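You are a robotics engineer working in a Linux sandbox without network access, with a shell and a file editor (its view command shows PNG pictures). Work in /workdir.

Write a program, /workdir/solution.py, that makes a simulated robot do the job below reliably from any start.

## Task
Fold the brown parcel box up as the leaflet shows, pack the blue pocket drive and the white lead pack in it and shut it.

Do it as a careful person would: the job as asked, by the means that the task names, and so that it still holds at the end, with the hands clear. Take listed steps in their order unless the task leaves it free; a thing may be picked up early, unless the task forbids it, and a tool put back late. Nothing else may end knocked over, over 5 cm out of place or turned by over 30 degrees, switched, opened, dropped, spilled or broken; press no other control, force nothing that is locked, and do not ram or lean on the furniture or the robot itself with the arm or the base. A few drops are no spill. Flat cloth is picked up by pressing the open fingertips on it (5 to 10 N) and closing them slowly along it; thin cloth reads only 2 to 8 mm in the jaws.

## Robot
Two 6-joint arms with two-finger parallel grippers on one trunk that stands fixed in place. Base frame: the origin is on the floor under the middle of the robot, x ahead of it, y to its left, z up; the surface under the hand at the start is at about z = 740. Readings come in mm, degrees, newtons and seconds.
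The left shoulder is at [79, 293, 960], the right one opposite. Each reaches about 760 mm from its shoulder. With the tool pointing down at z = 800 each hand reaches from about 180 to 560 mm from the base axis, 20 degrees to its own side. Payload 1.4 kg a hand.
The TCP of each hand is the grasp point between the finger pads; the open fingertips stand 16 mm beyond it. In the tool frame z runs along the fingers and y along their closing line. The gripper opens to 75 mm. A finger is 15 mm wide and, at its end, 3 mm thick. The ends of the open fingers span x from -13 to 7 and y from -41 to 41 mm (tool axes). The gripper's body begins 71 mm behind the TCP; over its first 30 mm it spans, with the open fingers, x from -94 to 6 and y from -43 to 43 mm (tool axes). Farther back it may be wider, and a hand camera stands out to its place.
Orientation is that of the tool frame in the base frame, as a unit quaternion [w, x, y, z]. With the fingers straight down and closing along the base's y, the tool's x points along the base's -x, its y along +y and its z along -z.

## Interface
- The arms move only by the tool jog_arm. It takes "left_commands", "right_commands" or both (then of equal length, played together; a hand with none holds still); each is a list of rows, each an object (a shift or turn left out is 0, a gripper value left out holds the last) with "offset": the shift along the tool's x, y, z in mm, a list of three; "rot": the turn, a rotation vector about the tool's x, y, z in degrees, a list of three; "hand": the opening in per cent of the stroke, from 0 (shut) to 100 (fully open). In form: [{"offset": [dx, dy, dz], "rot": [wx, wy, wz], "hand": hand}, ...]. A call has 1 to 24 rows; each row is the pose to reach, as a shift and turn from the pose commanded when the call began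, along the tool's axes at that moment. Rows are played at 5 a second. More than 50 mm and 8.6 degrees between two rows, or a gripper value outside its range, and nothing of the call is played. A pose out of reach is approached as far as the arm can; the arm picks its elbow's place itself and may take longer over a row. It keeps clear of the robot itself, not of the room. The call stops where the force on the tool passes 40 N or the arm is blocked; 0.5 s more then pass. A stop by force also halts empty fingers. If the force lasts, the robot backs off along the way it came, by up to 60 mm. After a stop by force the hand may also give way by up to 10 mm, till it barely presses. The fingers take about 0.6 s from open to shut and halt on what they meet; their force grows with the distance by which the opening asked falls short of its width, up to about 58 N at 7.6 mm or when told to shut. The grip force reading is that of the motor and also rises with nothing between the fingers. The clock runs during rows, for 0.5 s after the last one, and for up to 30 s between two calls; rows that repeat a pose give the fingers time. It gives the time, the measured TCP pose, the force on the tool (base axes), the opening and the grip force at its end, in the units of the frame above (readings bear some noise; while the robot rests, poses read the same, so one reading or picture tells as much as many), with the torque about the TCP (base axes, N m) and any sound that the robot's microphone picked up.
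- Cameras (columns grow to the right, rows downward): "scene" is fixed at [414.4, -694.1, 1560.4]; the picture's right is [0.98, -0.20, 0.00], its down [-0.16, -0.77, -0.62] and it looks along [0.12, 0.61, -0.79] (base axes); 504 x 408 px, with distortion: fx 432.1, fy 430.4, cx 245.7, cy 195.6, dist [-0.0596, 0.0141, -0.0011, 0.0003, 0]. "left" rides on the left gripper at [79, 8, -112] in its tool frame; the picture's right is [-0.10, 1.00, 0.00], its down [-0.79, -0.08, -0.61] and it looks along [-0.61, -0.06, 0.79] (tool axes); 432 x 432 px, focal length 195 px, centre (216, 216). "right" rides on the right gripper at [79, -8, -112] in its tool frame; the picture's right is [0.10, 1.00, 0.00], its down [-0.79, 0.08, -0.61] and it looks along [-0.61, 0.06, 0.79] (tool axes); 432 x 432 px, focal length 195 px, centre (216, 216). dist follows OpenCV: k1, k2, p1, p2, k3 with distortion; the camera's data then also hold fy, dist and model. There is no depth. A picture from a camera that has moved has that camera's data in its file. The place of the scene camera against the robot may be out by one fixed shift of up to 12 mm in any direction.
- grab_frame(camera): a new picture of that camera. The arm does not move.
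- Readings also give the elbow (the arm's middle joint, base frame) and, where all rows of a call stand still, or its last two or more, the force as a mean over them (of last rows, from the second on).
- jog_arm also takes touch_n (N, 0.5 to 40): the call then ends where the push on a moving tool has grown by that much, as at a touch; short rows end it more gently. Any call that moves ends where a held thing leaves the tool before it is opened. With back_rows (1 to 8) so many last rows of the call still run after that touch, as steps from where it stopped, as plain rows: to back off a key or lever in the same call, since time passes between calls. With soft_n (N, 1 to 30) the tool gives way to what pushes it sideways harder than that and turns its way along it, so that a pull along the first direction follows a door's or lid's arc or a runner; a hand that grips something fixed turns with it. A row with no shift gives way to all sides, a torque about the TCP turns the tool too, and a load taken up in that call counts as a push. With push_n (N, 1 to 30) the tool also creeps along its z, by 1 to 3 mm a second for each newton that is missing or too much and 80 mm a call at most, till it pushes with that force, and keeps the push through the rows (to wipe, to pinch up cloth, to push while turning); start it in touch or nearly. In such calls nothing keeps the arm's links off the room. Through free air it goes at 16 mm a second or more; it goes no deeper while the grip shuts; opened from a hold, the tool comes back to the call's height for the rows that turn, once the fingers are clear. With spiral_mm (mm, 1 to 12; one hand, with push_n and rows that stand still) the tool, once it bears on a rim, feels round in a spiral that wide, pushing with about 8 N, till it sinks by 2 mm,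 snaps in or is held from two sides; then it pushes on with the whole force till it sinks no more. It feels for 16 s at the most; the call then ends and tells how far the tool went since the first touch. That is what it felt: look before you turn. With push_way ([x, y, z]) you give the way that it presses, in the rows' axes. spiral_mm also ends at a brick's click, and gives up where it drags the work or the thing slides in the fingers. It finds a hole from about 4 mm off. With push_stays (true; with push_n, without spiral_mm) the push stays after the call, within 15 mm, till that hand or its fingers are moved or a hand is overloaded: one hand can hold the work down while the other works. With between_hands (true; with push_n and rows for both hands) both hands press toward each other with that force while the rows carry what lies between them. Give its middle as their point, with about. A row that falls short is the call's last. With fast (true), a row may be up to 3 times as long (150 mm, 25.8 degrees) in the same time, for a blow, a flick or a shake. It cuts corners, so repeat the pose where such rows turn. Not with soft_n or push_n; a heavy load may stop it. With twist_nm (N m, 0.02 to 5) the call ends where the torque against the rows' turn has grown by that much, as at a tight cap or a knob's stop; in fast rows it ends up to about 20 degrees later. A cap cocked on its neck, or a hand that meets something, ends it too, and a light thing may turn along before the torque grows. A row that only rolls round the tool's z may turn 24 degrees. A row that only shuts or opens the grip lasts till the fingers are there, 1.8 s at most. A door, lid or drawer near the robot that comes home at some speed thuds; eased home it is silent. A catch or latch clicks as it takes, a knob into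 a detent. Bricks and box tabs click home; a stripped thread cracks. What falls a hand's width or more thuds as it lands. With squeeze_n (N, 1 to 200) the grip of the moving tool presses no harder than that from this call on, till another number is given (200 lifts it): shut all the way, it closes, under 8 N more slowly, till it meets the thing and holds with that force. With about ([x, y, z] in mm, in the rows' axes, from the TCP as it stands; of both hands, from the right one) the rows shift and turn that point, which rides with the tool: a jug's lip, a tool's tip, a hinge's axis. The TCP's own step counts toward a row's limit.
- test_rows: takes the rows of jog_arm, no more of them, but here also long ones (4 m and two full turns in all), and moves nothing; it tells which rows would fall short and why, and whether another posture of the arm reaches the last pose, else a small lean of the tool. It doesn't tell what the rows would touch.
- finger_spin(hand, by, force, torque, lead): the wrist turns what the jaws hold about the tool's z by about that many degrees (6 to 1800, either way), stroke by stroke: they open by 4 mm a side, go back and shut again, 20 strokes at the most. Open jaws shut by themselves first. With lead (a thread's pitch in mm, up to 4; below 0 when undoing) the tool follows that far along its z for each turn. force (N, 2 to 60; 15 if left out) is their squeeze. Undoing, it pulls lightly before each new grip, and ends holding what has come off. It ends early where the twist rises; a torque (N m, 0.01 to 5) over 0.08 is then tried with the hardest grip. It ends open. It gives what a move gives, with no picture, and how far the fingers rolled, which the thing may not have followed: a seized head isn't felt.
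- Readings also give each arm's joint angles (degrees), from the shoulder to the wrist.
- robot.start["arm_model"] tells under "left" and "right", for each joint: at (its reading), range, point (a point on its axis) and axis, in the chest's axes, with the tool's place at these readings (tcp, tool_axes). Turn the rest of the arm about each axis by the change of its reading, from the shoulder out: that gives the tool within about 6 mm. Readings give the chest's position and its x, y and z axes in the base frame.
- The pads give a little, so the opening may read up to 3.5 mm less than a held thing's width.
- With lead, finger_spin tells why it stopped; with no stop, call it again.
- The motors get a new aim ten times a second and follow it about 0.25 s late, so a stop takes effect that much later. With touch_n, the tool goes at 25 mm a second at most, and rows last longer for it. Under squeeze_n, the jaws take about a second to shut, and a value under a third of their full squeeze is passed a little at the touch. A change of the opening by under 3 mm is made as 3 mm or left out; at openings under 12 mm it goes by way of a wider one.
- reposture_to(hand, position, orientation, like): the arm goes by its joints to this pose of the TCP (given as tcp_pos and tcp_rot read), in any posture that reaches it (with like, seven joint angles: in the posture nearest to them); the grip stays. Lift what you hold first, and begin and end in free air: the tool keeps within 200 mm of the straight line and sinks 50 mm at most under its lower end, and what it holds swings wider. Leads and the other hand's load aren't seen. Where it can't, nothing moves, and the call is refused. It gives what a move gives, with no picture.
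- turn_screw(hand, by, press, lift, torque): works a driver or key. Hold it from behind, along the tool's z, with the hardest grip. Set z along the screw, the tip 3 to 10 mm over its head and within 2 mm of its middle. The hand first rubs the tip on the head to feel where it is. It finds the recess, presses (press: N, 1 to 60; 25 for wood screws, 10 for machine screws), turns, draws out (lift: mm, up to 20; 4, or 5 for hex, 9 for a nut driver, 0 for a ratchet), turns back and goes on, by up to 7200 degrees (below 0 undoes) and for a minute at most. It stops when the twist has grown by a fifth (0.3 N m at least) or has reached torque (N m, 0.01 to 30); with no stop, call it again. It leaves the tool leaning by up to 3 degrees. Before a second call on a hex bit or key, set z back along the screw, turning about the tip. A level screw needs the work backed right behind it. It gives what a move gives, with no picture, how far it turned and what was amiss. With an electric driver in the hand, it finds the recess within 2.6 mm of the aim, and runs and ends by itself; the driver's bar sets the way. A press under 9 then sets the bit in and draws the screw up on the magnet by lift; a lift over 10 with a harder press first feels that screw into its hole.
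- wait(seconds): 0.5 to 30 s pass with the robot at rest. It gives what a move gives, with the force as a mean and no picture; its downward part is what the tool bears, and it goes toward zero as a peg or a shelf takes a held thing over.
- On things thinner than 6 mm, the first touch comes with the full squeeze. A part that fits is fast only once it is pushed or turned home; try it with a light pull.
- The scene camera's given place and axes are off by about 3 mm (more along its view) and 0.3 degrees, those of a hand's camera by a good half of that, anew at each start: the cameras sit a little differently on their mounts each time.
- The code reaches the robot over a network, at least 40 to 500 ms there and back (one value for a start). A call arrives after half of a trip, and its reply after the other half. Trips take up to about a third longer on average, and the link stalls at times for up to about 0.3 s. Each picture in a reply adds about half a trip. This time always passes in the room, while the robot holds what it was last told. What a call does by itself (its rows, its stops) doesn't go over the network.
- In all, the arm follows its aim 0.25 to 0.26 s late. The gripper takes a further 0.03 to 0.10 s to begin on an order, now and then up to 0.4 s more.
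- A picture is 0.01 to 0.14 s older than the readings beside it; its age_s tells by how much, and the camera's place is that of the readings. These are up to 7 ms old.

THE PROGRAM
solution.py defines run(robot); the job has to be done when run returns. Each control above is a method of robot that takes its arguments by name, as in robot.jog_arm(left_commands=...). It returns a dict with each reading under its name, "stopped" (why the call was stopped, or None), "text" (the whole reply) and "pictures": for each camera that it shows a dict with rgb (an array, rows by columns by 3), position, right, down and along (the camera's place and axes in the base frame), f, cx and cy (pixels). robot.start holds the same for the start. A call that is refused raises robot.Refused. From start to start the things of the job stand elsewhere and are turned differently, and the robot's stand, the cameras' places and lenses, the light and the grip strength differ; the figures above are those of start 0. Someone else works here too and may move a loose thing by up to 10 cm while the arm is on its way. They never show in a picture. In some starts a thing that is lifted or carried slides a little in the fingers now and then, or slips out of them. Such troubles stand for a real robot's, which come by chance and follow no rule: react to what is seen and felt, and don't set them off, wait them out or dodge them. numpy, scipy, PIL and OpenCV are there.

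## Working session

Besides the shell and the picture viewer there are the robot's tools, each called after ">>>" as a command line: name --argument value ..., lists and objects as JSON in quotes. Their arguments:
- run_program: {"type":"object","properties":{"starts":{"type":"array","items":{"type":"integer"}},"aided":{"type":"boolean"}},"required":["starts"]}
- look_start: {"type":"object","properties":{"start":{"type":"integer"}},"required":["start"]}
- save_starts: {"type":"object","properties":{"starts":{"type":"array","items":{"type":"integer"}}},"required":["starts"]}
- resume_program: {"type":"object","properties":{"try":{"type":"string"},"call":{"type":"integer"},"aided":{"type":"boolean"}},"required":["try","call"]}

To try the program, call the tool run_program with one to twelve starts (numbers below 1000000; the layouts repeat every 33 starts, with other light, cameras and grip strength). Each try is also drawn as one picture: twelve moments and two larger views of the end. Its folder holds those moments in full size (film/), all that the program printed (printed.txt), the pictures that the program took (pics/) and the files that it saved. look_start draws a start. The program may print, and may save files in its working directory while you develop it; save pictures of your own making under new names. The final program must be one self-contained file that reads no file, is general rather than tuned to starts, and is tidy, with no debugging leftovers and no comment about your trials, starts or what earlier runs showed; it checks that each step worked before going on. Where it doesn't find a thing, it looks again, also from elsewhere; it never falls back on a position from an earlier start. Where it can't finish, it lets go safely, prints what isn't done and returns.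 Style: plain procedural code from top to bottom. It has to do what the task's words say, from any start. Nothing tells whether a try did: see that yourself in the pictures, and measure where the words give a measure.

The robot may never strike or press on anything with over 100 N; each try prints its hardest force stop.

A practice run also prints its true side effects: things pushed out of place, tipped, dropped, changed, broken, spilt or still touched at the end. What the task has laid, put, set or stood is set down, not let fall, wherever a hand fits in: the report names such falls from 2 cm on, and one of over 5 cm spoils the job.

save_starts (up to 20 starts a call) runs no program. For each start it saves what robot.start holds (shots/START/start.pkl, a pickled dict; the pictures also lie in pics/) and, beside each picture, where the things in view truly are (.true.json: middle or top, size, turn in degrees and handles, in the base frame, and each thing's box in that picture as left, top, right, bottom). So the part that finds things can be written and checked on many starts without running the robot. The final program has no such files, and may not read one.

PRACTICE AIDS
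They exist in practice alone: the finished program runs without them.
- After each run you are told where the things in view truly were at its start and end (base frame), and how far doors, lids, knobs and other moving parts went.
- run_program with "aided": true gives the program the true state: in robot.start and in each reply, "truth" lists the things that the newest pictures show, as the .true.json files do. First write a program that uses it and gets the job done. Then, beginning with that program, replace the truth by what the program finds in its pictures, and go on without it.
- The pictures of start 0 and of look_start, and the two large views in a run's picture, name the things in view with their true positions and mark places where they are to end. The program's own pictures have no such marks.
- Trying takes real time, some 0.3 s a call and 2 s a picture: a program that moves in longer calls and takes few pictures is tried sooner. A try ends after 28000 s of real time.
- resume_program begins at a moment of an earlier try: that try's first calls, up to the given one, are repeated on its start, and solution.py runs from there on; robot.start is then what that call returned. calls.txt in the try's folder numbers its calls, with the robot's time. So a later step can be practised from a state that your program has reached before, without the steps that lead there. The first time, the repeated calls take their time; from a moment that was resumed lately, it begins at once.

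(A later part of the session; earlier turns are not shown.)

View /workdir/v/d.png

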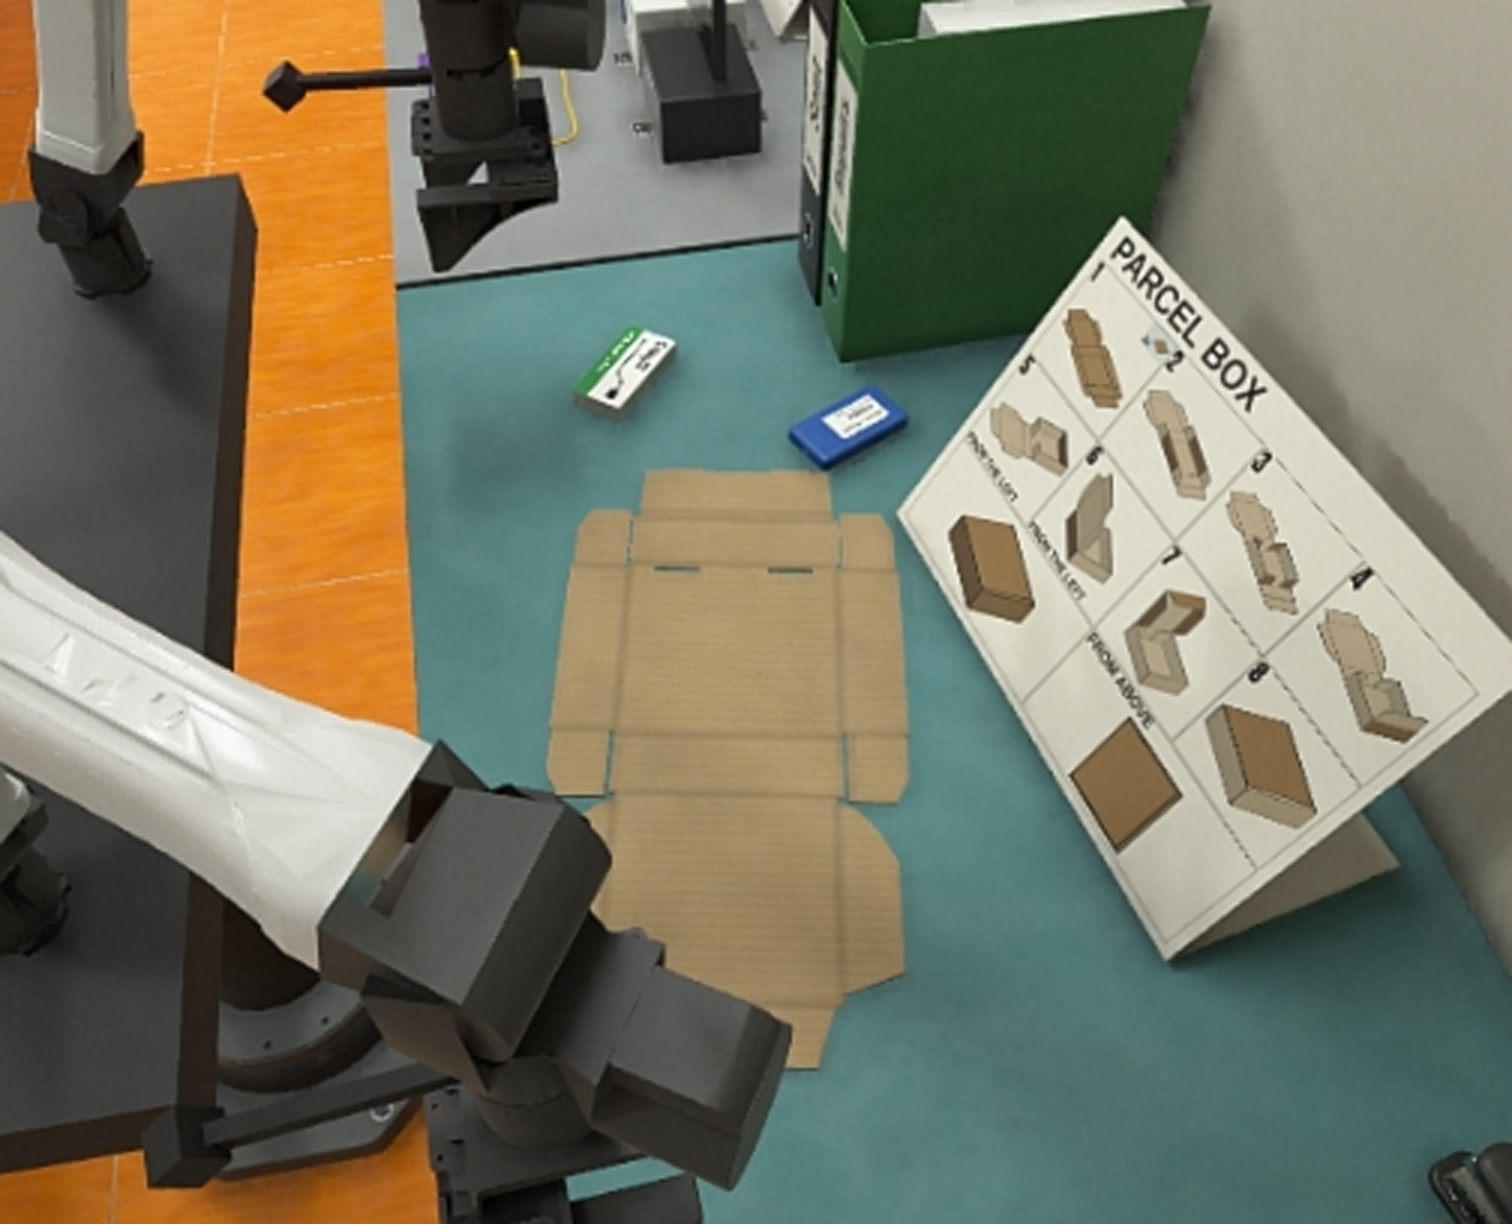

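View /workdir/v/a.png

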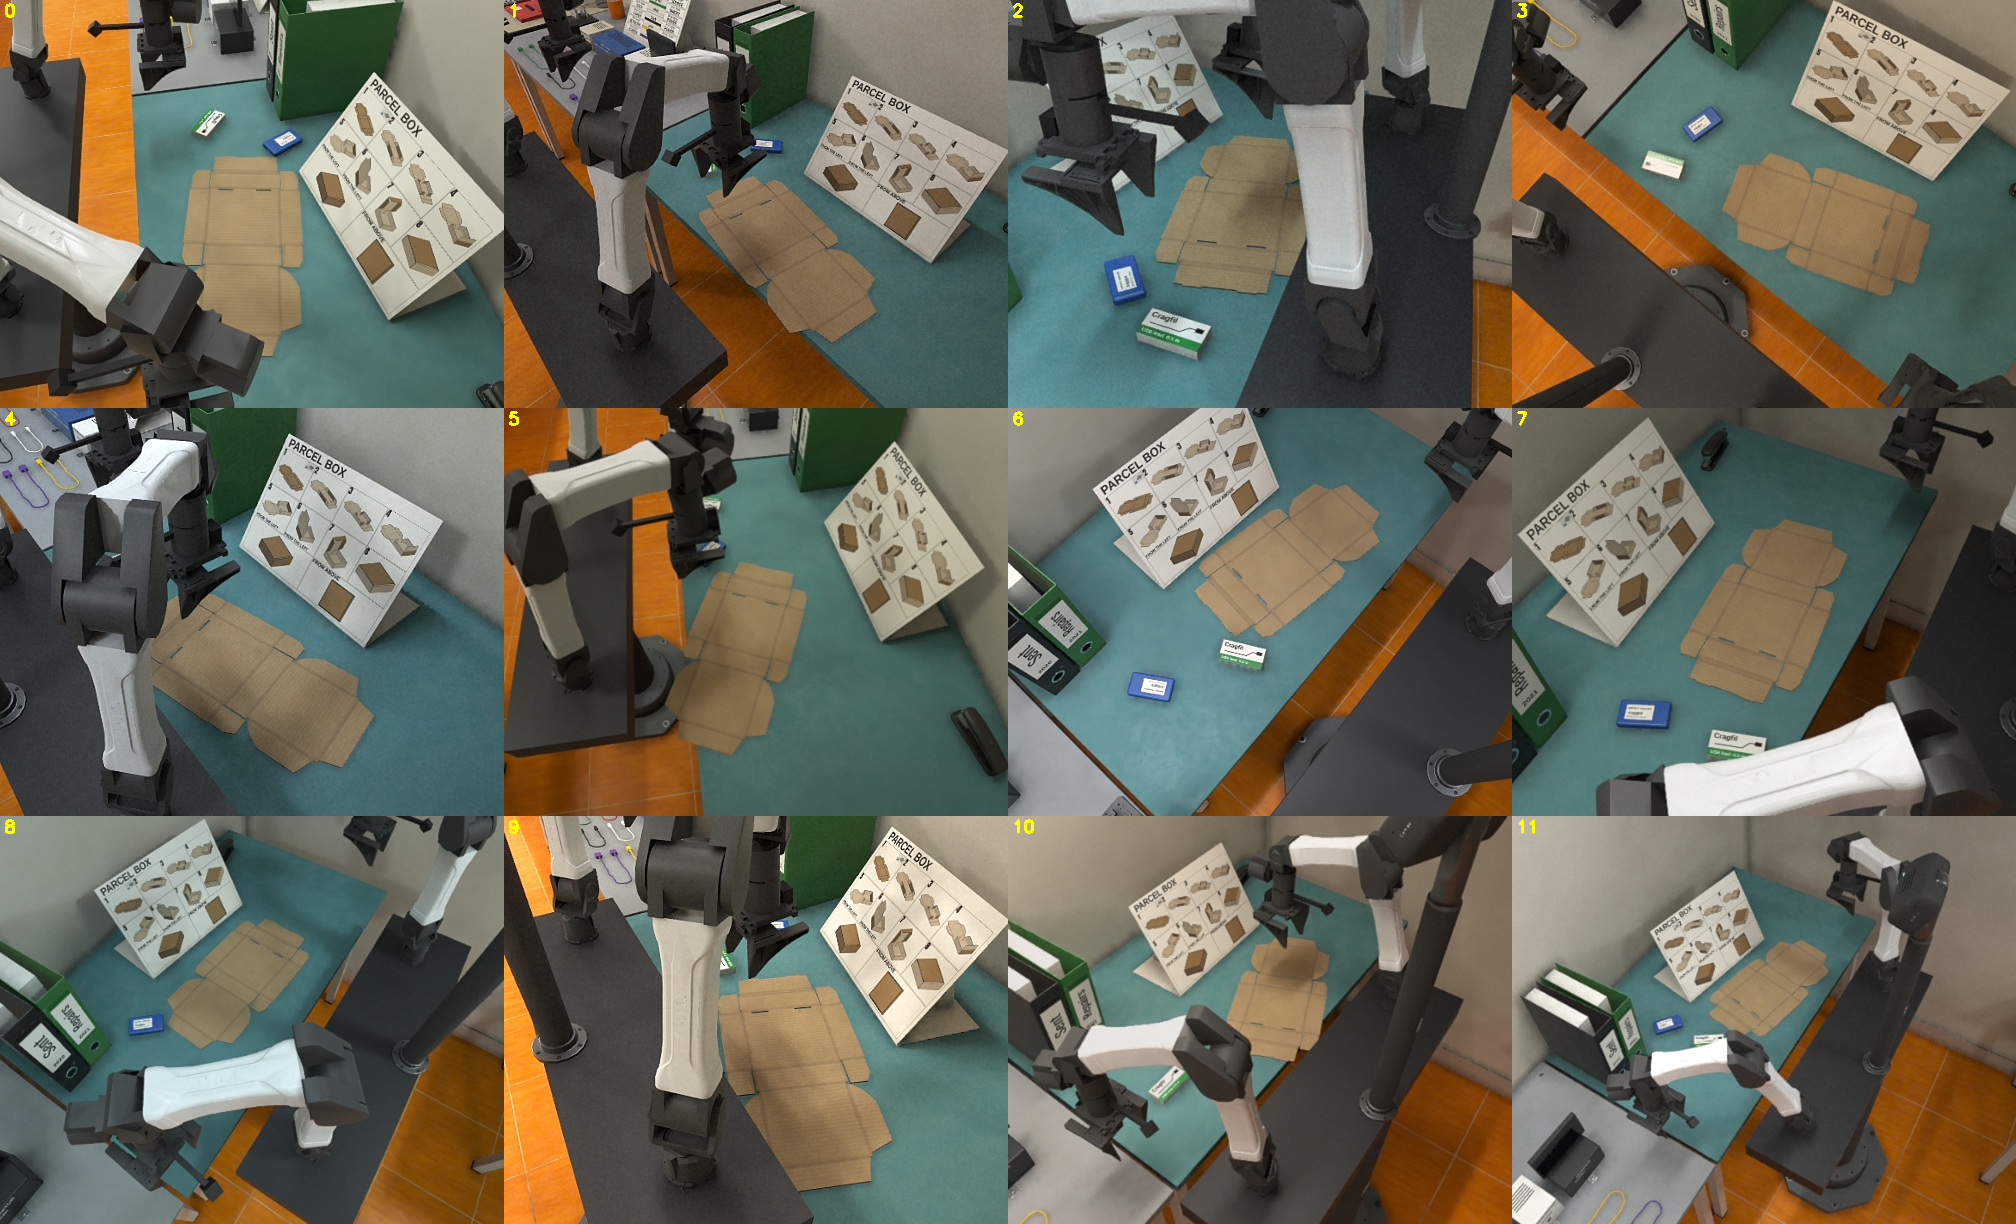

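View /workdir/v/b.png

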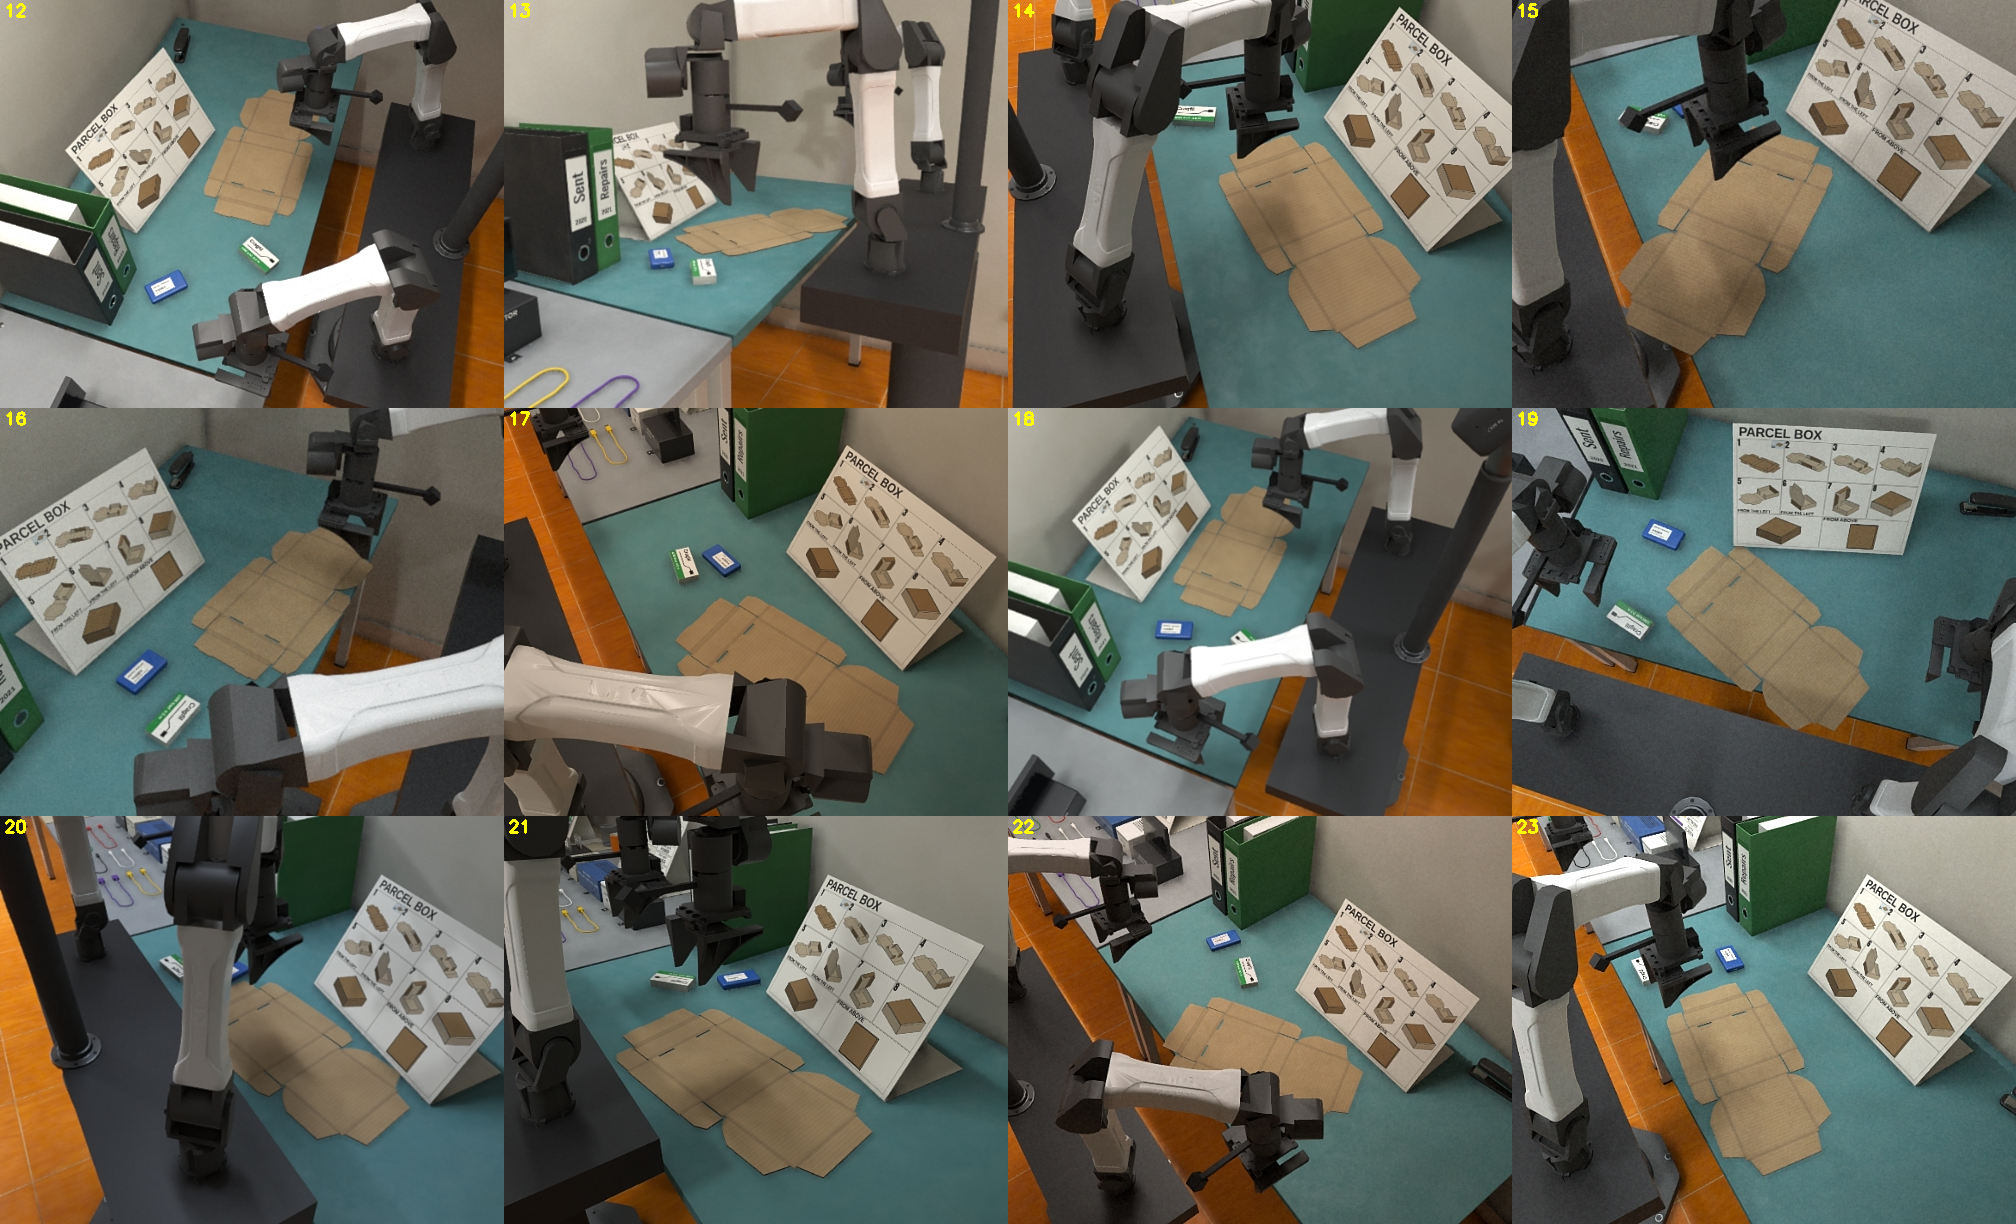

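View /workdir/v/c.png

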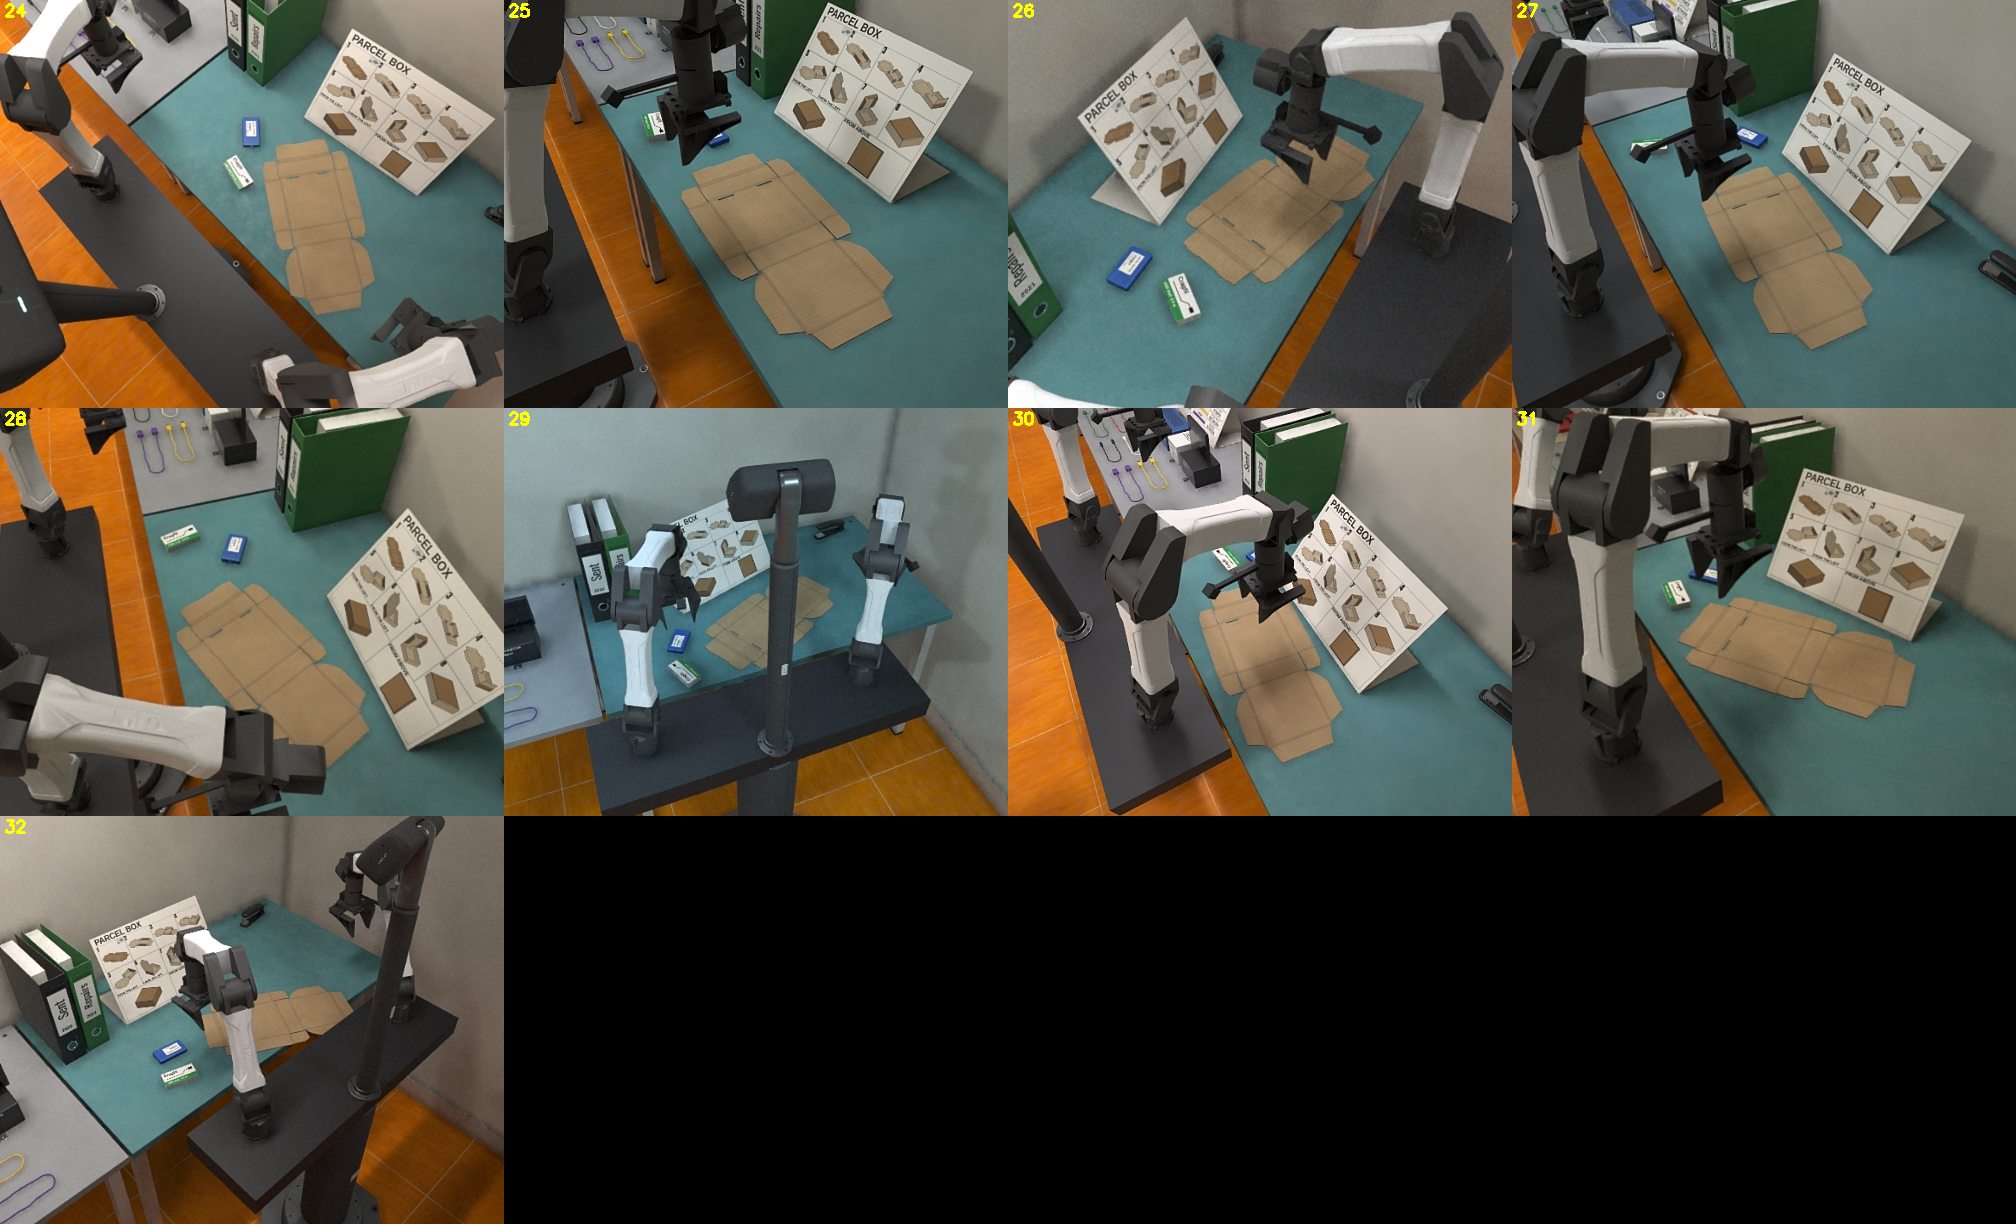

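```bash
cd /workdir; cat > tr.py <<'E'
import json,pickle,numpy as np
def truth(i):
    T={}
    for c in ('scene','left','right'):
        for t in json.load(open(f'shots/{i}/pics/000_{c}.true.json'))['things']: T.setdefault(t['name'],t)
    return T
def start(i): return pickle.load(open(f'shots/{i}/start.pkl','rb'))
if __name__=='__main__':
  names=set()
  for i in range(33):
    T=truth(i);s=start(i);names|=set(T)
    b=T['brown parcel box'];d=T.get('blue pocket drive',{});w=T.get('white lead pack',{})
    print(i,b['centre'],b['size'],b['yaw'],T.get('brown parcel box inside',{}).get('size'),'|',d.get('centre'),d.get('size'),d.get('yaw'),'|',w.get('centre'),w.get('size'),w.get('yaw'),'|',s['chest position'],np.round(s['pictures']['scene']['position']),s['pictures']['scene']['f'])
  print(names)
E
python3 tr.py
```

```text
0 [527.0, -114.0, 741.0] [168.0, 163.0, 3.0] 167.0 [141.0, 126.0] | [673.0, 95.0, 748.0] [98.0, 54.0, 17.0] -155.0 | [490.0, 202.0, 750.0] [100.0, 50.0, 20.0] -130.0 | [0.1, -0.0, 960.0] [ 414. -694. 1560.] 432.1
1 [473.0, -213.0, 741.0] [168.0, 163.0, 3.0] 170.0 [141.0, 126.0] | [705.0, 28.0, 748.0] [98.0, 54.0, 17.0] -50.0 | [517.0, 82.0, 750.0] [100.0, 50.0, 20.0] 52.0 | [0.0, -0.0, 959.9] [  -3. -672. 1492.] 391.5
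2 [328.0, -24.0, 741.0] [168.0, 163.0, 3.0] -169.0 [141.0, 126.0] | [448.0, 198.0, 748.0] [98.0, 54.0, 17.0] -48.0 | [317.0, 272.0, 750.0] [100.0, 50.0, 20.0] 179.0 | [0.2, -0.0, 960.2] [  54.  682. 1357.] 498.6
3 [530.0, -216.0, 741.0] [168.0, 163.0, 3.0] 19.0 [141.0, 126.0] | [510.0, 257.0, 748.0] [98.0, 54.0, 17.0] -13.0 | [362.0, 261.0, 750.0] [100.0, 50.0, 20.0] 112.0 | [-0.0, -0.1, 960.0] [ 262. -129. 1835.] 441.2
4 [347.0, -66.0, 741.0] [168.0, 163.0, 3.0] -164.0 [141.0, 126.0] | [453.0, 267.0, 748.0] [98.0, 54.0, 17.0] -146.0 | [325.0, 302.0, 750.0] [100.0, 50.0, 20.0] -8.0 | [0.1, -0.1, 960.0] [  23. -567. 1541.] 477.6
5 [442.0, -165.0, 741.0] [168.0, 163.0, 3.0] 154.0 [141.0, 126.0] | [371.0, 81.0, 748.0] [98.0, 54.0, 17.0] -137.0 | [378.0, 275.0, 750.0] [100.0, 50.0, 20.0] 163.0 | [0.1, 0.2, 959.9] [ 368. -648. 1628.] 393.4
6 [520.0, -166.0, 741.0] [168.0, 163.0, 3.0] 171.0 [141.0, 126.0] | [534.0, 242.0, 748.0] [98.0, 54.0, 17.0] 31.0 | [428.0, 55.0, 750.0] [100.0, 50.0, 20.0] -154.0 | [0.1, -0.0, 959.8] [ 202.  290. 1801.] 480.9
7 [483.0, -44.0, 741.0] [168.0, 163.0, 3.0] -172.0 [141.0, 126.0] | [561.0, 262.0, 748.0] [98.0, 54.0, 17.0] -153.0 | [374.0, 235.0, 750.0] [100.0, 50.0, 20.0] -160.0 | [-0.1, 0.2, 960.0] [ 150.  557. 1649.] 528.3
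8 [466.0, -115.0, 741.0] [168.0, 163.0, 3.0] -4.0 [141.0, 126.0] | [597.0, 238.0, 748.0] [98.0, 54.0, 17.0] -138.0 | [364.0, 299.0, 750.0] [100.0, 50.0, 20.0] -27.0 | [0.2, 0.1, 960.1] [  98.  505. 1657.] 370.8
9 [359.0, -65.0, 741.0] [168.0, 163.0, 3.0] 160.0 [141.0, 126.0] | [517.0, 286.0, 748.0] [98.0, 54.0, 17.0] 154.0 | [339.0, 220.0, 750.0] [100.0, 50.0, 20.0] 83.0 | [0.0, -0.0, 960.0] [ -19. -623. 1416.] 469.2
10 [363.0, -204.0, 741.0] [168.0, 163.0, 3.0] -156.0 [141.0, 126.0] | [548.0, 67.0, 748.0] [98.0, 54.0, 17.0] -38.0 | [427.0, 190.0, 750.0] [100.0, 50.0, 20.0] -90.0 | [-0.0, 0.2, 960.1] [-196.  685. 1865.] 528.3
11 [446.0, -127.0, 741.0] [168.0, 163.0, 3.0] 169.0 [141.0, 126.0] | [652.0, 154.0, 748.0] [98.0, 54.0, 17.0] -128.0 | [486.0, 143.0, 750.0] [100.0, 50.0, 20.0] -146.0 | [0.2, -0.1, 960.1] [-162.  925. 2252.] 528.3
12 [481.0, -172.0, 741.0] [168.0, 163.0, 3.0] -180.0 [141.0, 126.0] | [595.0, 264.0, 748.0] [98.0, 54.0, 17.0] -133.0 | [401.0, 112.0, 750.0] [100.0, 50.0, 20.0] 152.0 | [-0.1, -0.1, 960.0] [ 233.  742. 1959.] 528.3
13 [508.0, -79.0, 741.0] [168.0, 163.0, 3.0] 150.0 [141.0, 126.0] | [599.0, 201.0, 748.0] [98.0, 54.0, 17.0] 130.0 | [467.0, 229.0, 750.0] [100.0, 50.0, 20.0] 126.0 | [-0.2, 0.1, 960.0] [-100. 1150. 1206.] 528.3
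14 [457.0, -95.0, 741.0] [168.0, 163.0, 3.0] -170.0 [141.0, 126.0] | [451.0, 251.0, 748.0] [98.0, 54.0, 17.0] 68.0 | [299.0, 215.0, 750.0] [100.0, 50.0, 20.0] -19.0 | [-0.1, -0.0, 960.2] [ 184. -693. 1569.] 501.6
15 [451.0, -101.0, 741.0] [168.0, 163.0, 3.0] 128.0 [141.0, 126.0] | [459.0, 199.0, 748.0] [98.0, 54.0, 17.0] -170.0 | [337.0, 193.0, 750.0] [100.0, 50.0, 20.0] 135.0 | [0.1, 0.0, 959.9] [ 204. -648. 1468.] 485.3
16 [525.0, -115.0, 741.0] [168.0, 163.0, 3.0] 171.0 [141.0, 126.0] | [685.0, 164.0, 748.0] [98.0, 54.0, 17.0] -99.0 | [571.0, 231.0, 750.0] [100.0, 50.0, 20.0] 82.0 | [0.1, 0.0, 959.9] [ 227.  645. 1590.] 528.3
17 [504.0, -128.0, 741.0] [168.0, 163.0, 3.0] -156.0 [141.0, 126.0] | [554.0, 176.0, 748.0] [98.0, 54.0, 17.0] 101.0 | [464.0, 203.0, 750.0] [100.0, 50.0, 20.0] -100.0 | [0.0, 0.1, 960.0] [ 209. -604. 1634.] 490.0
18 [501.0, -174.0, 741.0] [168.0, 163.0, 3.0] 179.0 [141.0, 126.0] | [547.0, 110.0, 748.0] [98.0, 54.0, 17.0] -161.0 | [339.0, 83.0, 750.0] [100.0, 50.0, 20.0] -26.0 | [-0.0, -0.1, 960.1] [  79.  738. 1947.] 528.3
19 [395.0, 33.0, 741.0] [168.0, 163.0, 3.0] 153.0 [141.0, 126.0] | [544.0, 285.0, 748.0] [98.0, 54.0, 17.0] -98.0 | [310.0, 284.0, 750.0] [100.0, 50.0, 20.0] 73.0 | [0.1, 0.1, 960.1] [  98.  -83. 1740.] 443.4
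20 [347.0, -20.0, 741.0] [168.0, 163.0, 3.0] -170.0 [141.0, 126.0] | [370.0, 213.0, 748.0] [98.0, 54.0, 17.0] 14.0 | [261.0, 299.0, 750.0] [100.0, 50.0, 20.0] 100.0 | [0.2, -0.0, 960.2] [ -66. -641. 1424.] 453.7
21 [362.0, -195.0, 741.0] [168.0, 163.0, 3.0] -169.0 [141.0, 126.0] | [573.0, 36.0, 748.0] [98.0, 54.0, 17.0] -12.0 | [435.0, 114.0, 750.0] [100.0, 50.0, 20.0] 129.0 | [-0.0, -0.0, 960.0] [  29. -846. 1314.] 478.8
22 [479.0, -118.0, 741.0] [168.0, 163.0, 3.0] -150.0 [141.0, 126.0] | [664.0, 227.0, 748.0] [98.0, 54.0, 17.0] -12.0 | [643.0, 78.0, 750.0] [100.0, 50.0, 20.0] -112.0 | [-0.1, 0.0, 960.0] [  90. -743. 1886.] 511.3
23 [448.0, -139.0, 741.0] [168.0, 163.0, 3.0] 173.0 [141.0, 126.0] | [579.0, 123.0, 748.0] [98.0, 54.0, 17.0] -97.0 | [355.0, 197.0, 750.0] [100.0, 50.0, 20.0] 89.0 | [-0.2, -0.2, 960.0] [ 190. -699. 1529.] 415.1
24 [478.0, -90.0, 741.0] [168.0, 163.0, 3.0] 146.0 [141.0, 126.0] | [496.0, 194.0, 748.0] [98.0, 54.0, 17.0] -133.0 | [371.0, 123.0, 750.0] [100.0, 50.0, 20.0] -102.0 | [0.1, 0.1, 960.2] [ 136. -164. 1786.] 364.3
25 [512.0, -196.0, 741.0] [168.0, 163.0, 3.0] 180.0 [141.0, 126.0] | [536.0, 103.0, 748.0] [98.0, 54.0, 17.0] 95.0 | [426.0, 194.0, 750.0] [100.0, 50.0, 20.0] -101.0 | [0.0, 0.0, 960.0] [ 141. -795. 1421.] 482.3
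26 [415.0, -285.0, 741.0] [168.0, 163.0, 3.0] 168.0 [141.0, 126.0] | [585.0, -8.0, 748.0] [98.0, 54.0, 17.0] 94.0 | [449.0, -2.0, 750.0] [100.0, 50.0, 20.0] 145.0 | [0.1, -0.1, 960.1] [  60.  383. 1675.] 528.3
27 [493.0, -227.0, 741.0] [168.0, 163.0, 3.0] 173.0 [141.0, 126.0] | [614.0, 74.0, 748.0] [98.0, 54.0, 17.0] -64.0 | [349.0, 182.0, 750.0] [100.0, 50.0, 20.0] 155.0 | [-0.2, 0.0, 960.0] [ 121. -793. 1526.] 431.3
28 [466.0, -33.0, 741.0] [168.0, 163.0, 3.0] -157.0 [141.0, 126.0] | [509.0, 269.0, 748.0] [98.0, 54.0, 17.0] -119.0 | [373.0, 348.0, 750.0] [100.0, 50.0, 20.0] 14.0 | [0.1, -0.1, 959.9] [ 307. -529. 1664.] 440.0
29 [457.0, -164.0, 741.0] [168.0, 163.0, 3.0] -152.0 [141.0, 126.0] | [488.0, 108.0, 748.0] [98.0, 54.0, 17.0] -31.0 | [350.0, 128.0, 750.0] [100.0, 50.0, 20.0] 21.0 | [0.0, -0.1, 959.9] [-737.  334. 1954.] 528.3
30 [364.0, -170.0, 741.0] [168.0, 163.0, 3.0] 172.0 [141.0, 126.0] | [512.0, 75.0, 748.0] [98.0, 54.0, 17.0] -79.0 | [417.0, 129.0, 750.0] [100.0, 50.0, 20.0] 95.0 | [0.1, 0.2, 959.8] [  96. -643. 1594.] 374.9
31 [442.0, -123.0, 741.0] [168.0, 163.0, 3.0] -147.0 [141.0, 126.0] | [456.0, 182.0, 748.0] [98.0, 54.0, 17.0] 124.0 | [342.0, 141.0, 750.0] [100.0, 50.0, 20.0] -100.0 | [-0.0, 0.1, 959.9] [  15. -747. 1432.] 449.0
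32 [420.0, -70.0, 741.0] [168.0, 163.0, 3.0] 153.0 [141.0, 126.0] | [506.0, 234.0, 748.0] [98.0, 54.0, 17.0] 83.0 | [402.0, 276.0, 750.0] [100.0, 50.0, 20.0] -105.0 | [-0.1, -0.2, 960.0] [-490.  844. 1934.] 528.3
{'brown parcel box right lid wing', 'brown parcel box back wall', 'brown parcel box left front ear', 'white lead pack', 'brown parcel box inner wall', 'blue pocket drive', 'brown parcel box left side', 'brown parcel box wall top', 'brown parcel box left lid wing', 'brown parcel box right back ear', 'brown parcel box right side', 'brown parcel box front wall', 'brown parcel box lid flap', 'brown parcel box right front ear', 'brown parcel box lid', 'brown parcel box', 'brown parcel box left back ear', 'brown parcel box inside'}
```

```bash
cd /workdir; cat > geo.py <<'E'
from tr import *
import collections
A=collections.defaultdict(list)
for i in range(33):
    T=truth(i)
    b=T['brown parcel box'];c=np.array(b['centre'])
    # refine yaw from far-apart pivots
    y=np.radians(b['yaw'])
    R=np.array([[np.cos(y),-np.sin(y),0],[np.sin(y),np.cos(y),0],[0,0,1]])
    for n,t in T.items():
        if n.startswith('brown parcel box') :
            for k in ('centre','pivot','top'):
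                if k in t: A[n,k].append(R.T@(np.array(t[k])-c))
            if 'handles' in t: A[n,'handle'].append(R.T@(np.array(t['handles'][0])-c))
            if 'axis' in t: A[n,'axis'].append(R.T@(np.array(t['axis'])))
            if 'shut_open' in t: A[n,'so'].append(np.array(t['shut_open']))
for k in sorted(A): print(k,len(A[k]),np.round(np.mean(A[k],0),2),np.round(np.std(A[k],0),1))
E
python3 geo.py
cat > leaf.py <<'E'
import cv2,numpy as np
def rect(i,pts,out):
    im=cv2.imread(f'shots/{i}/pics/000_scene.png')
    H=cv2.getPerspectiveTransform(np.float32(pts),np.float32([[0,0],[1400,0],[1400,1000],[0,1000]]))
    cv2.imwrite(out,cv2.warpPerspective(im,H,(1400,1000),flags=cv2.INTER_LANCZOS4))
rect(15,[[1835-1512,-18],[2010-1512+5,80],[1932-1512,232],[1787-1512,112]],'v/l15.png')
rect(31,[[1803-1512,468-408],[1963-1512,515-408],[1912-1512,640-408],[1767-1512,576-408]],'v/l31.png')
E
python3 leaf.py
```

```text
('brown parcel box', 'centre') 33 [0. 0. 0.] [0. 0. 0.]
('brown parcel box back wall', 'axis') 29 [1. 0. 0.] [0. 0. 0.]
('brown parcel box back wall', 'centre') 29 [1.0000e-02 1.0618e+02 0.0000e+00] [0.7 0.4 0. ]
('brown parcel box back wall', 'pivot') 29 [3.000e-02 8.161e+01 0.000e+00] [0.6 0.4 0. ]
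('brown parcel box back wall', 'so') 29 [90.  0.] [0. 0.]
('brown parcel box front wall', 'axis') 26 [-1.  0.  0.] [0. 0. 0.]
('brown parcel box front wall', 'centre') 26 [ 3.0000e-02 -1.0624e+02  0.0000e+00] [0.5 0.3 0. ]
('brown parcel box front wall', 'pivot') 26 [-8.000e-02 -8.162e+01  0.000e+00] [0.4 0.5 0. ]
('brown parcel box front wall', 'so') 26 [90.  0.] [0. 0.]
('brown parcel box inner wall', 'axis') 23 [-1.  0.  0.] [0. 0. 0.]
('brown parcel box inner wall', 'centre') 23 [-6.000e-02 -1.616e+02  0.000e+00] [0.7 0.3 0. ]
('brown parcel box inner wall', 'handle') 23 [  -0.29 -177.75    0.  ] [0.7 0.3 0. ]
('brown parcel box inner wall', 'pivot') 23 [  -0.15 -137.33    0.  ] [0.5 0.4 0. ]
('brown parcel box inner wall', 'so') 23 [90.  0.] [0. 0.]
('brown parcel box inside', 'top') 33 [-0.07  1.73  2.  ] [0.5 0.4 0. ]
('brown parcel box left back ear', 'axis') 25 [ 1. -0.  0.] [0. 0. 0.]
('brown parcel box left back ear', 'centre') 25 [-108.38  105.75    0.  ] [0.6 0.6 0. ]
('brown parcel box left back ear', 'handle') 25 [-98.53 126.74   0.  ] [0.7 0.7 0. ]
('brown parcel box left back ear', 'pivot') 25 [-109.23   78.37    0.  ] [0.5 0.7 0. ]
('brown parcel box left back ear', 'so') 25 [90.  0.] [0. 0.]
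('brown parcel box left front ear', 'axis') 22 [-1.  0.  0.] [0. 0. 0.]
('brown parcel box left front ear', 'centre') 22 [-108.69 -107.46    0.  ] [0.6 0.7 0. ]
('brown parcel box left front ear', 'handle') 22 [ -98.71 -130.22    0.  ] [0.6 0.7 0. ]
('brown parcel box left front ear', 'pivot') 22 [-109.29  -78.15    0.  ] [0.4 0.7 0. ]
('brown parcel box left front ear', 'so') 22 [90.  0.] [0. 0.]
('brown parcel box left lid wing', 'axis') 12 [0. 1. 0.] [0. 0. 0.]
('brown parcel box left lid wing', 'centre') 12 [-98.01 210.51   0.  ] [1.2 0.8 0. ]
('brown parcel box left lid wing', 'handle') 12 [-112.15  221.88    0.  ] [1.1 0.7 0. ]
('brown parcel box left lid wing', 'pivot') 12 [-79.28 207.36   0.  ] [0.8 0.6 0. ]
('brown parcel box left lid wing', 'so') 12 [90.  0.] [0. 0.]
('brown parcel box left side', 'axis') 23 [0. 1. 0.] [0. 0. 0.]
('brown parcel box left side', 'centre') 23 [-1.0879e+02  5.0000e-02  0.0000e+00] [0.4 0.6 0. ]
('brown parcel box left side', 'pivot') 23 [-84.08   0.     0.  ] [0.4 0.5 0. ]
('brown parcel box left side', 'so') 23 [90.  0.] [0. 0.]
('brown parcel box lid', 'axis') 30 [ 1. -0.  0.] [0. 0. 0.]
('brown parcel box lid', 'centre') 30 [5.0000e-02 2.0724e+02 0.0000e+00] [1.1 0.4 0. ]
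('brown parcel box lid', 'pivot') 30 [3.000e-02 1.306e+02 0.000e+00] [0.7 0.4 0. ]
('brown parcel box lid', 'so') 30 [90.  0.] [0. 0.]
('brown parcel box lid flap', 'axis') 13 [1. 0. 0.] [0. 0. 0.]
('brown parcel box lid flap', 'centre') 13 [  0.33 303.63   0.  ] [1.3 0.4 0. ]
('brown parcel box lid flap', 'handle') 13 [  0.42 316.35   0.  ] [1.5 0.5 0. ]
('brown parcel box lid flap', 'pivot') 13 [2.7000e-01 2.8351e+02 0.0000e+00] [1.2 0.4 0. ]
('brown parcel box lid flap', 'so') 13 [90.  0.] [0. 0.]
('brown parcel box right back ear', 'axis') 31 [1. 0. 0.] [0. 0. 0.]
('brown parcel box right back ear', 'centre') 31 [108.56 105.61   0.  ] [0.6 0.5 0. ]
('brown parcel box right back ear', 'handle') 31 [104.22 126.62   0.  ] [0.7 0.5 0. ]
('brown parcel box right back ear', 'pivot') 31 [109.3   78.09   0.  ] [0.6 0.4 0. ]
('brown parcel box right back ear', 'so') 31 [90.  0.] [0. 0.]
('brown parcel box right front ear', 'axis') 24 [-1.  0.  0.] [0. 0. 0.]
('brown parcel box right front ear', 'centre') 24 [ 108.38 -107.53    0.  ] [0.5 0.4 0. ]
('brown parcel box right front ear', 'handle') 24 [ 104.19 -130.18    0.  ] [0.6 0.5 0. ]
('brown parcel box right front ear', 'pivot') 24 [109.06 -78.29   0.  ] [0.4 0.5 0. ]
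('brown parcel box right front ear', 'so') 24 [90.  0.] [0. 0.]
('brown parcel box right lid wing', 'axis') 31 [ 0. -1.  0.] [0. 0. 0.]
('brown parcel box right lid wing', 'centre') 31 [ 98.54 210.37   0.  ] [1.  0.5 0. ]
('brown parcel box right lid wing', 'handle') 31 [112.6  221.52   0.  ] [1.1 0.5 0. ]
('brown parcel box right lid wing', 'pivot') 31 [ 79.59 207.18   0.  ] [1.  0.4 0. ]
('brown parcel box right lid wing', 'so') 31 [90.  0.] [0. 0.]
('brown parcel box right side', 'axis') 28 [-0. -1.  0.] [0. 0. 0.]
('brown parcel box right side', 'centre') 28 [ 1.0856e+02 -1.0000e-02  0.0000e+00] [0.5 0.5 0. ]
('brown parcel box right side', 'pivot') 28 [ 8.391e+01 -8.000e-02  0.000e+00] [0.3 0.4 0. ]
('brown parcel box right side', 'so') 28 [90.  0.] [0. 0.]
('brown parcel box wall top', 'axis') 26 [-1.  0.  0.] [0. 0. 0.]
('brown parcel box wall top', 'centre') 26 [-9.0000e-02 -1.3415e+02  0.0000e+00] [0.6 0.3 0. ]
('brown parcel box wall top', 'pivot') 26 [-1.2000e-01 -1.3062e+02  0.0000e+00] [0.6 0.5 0. ]
('brown parcel box wall top', 'so') 26 [90.  0.] [0. 0.]
```

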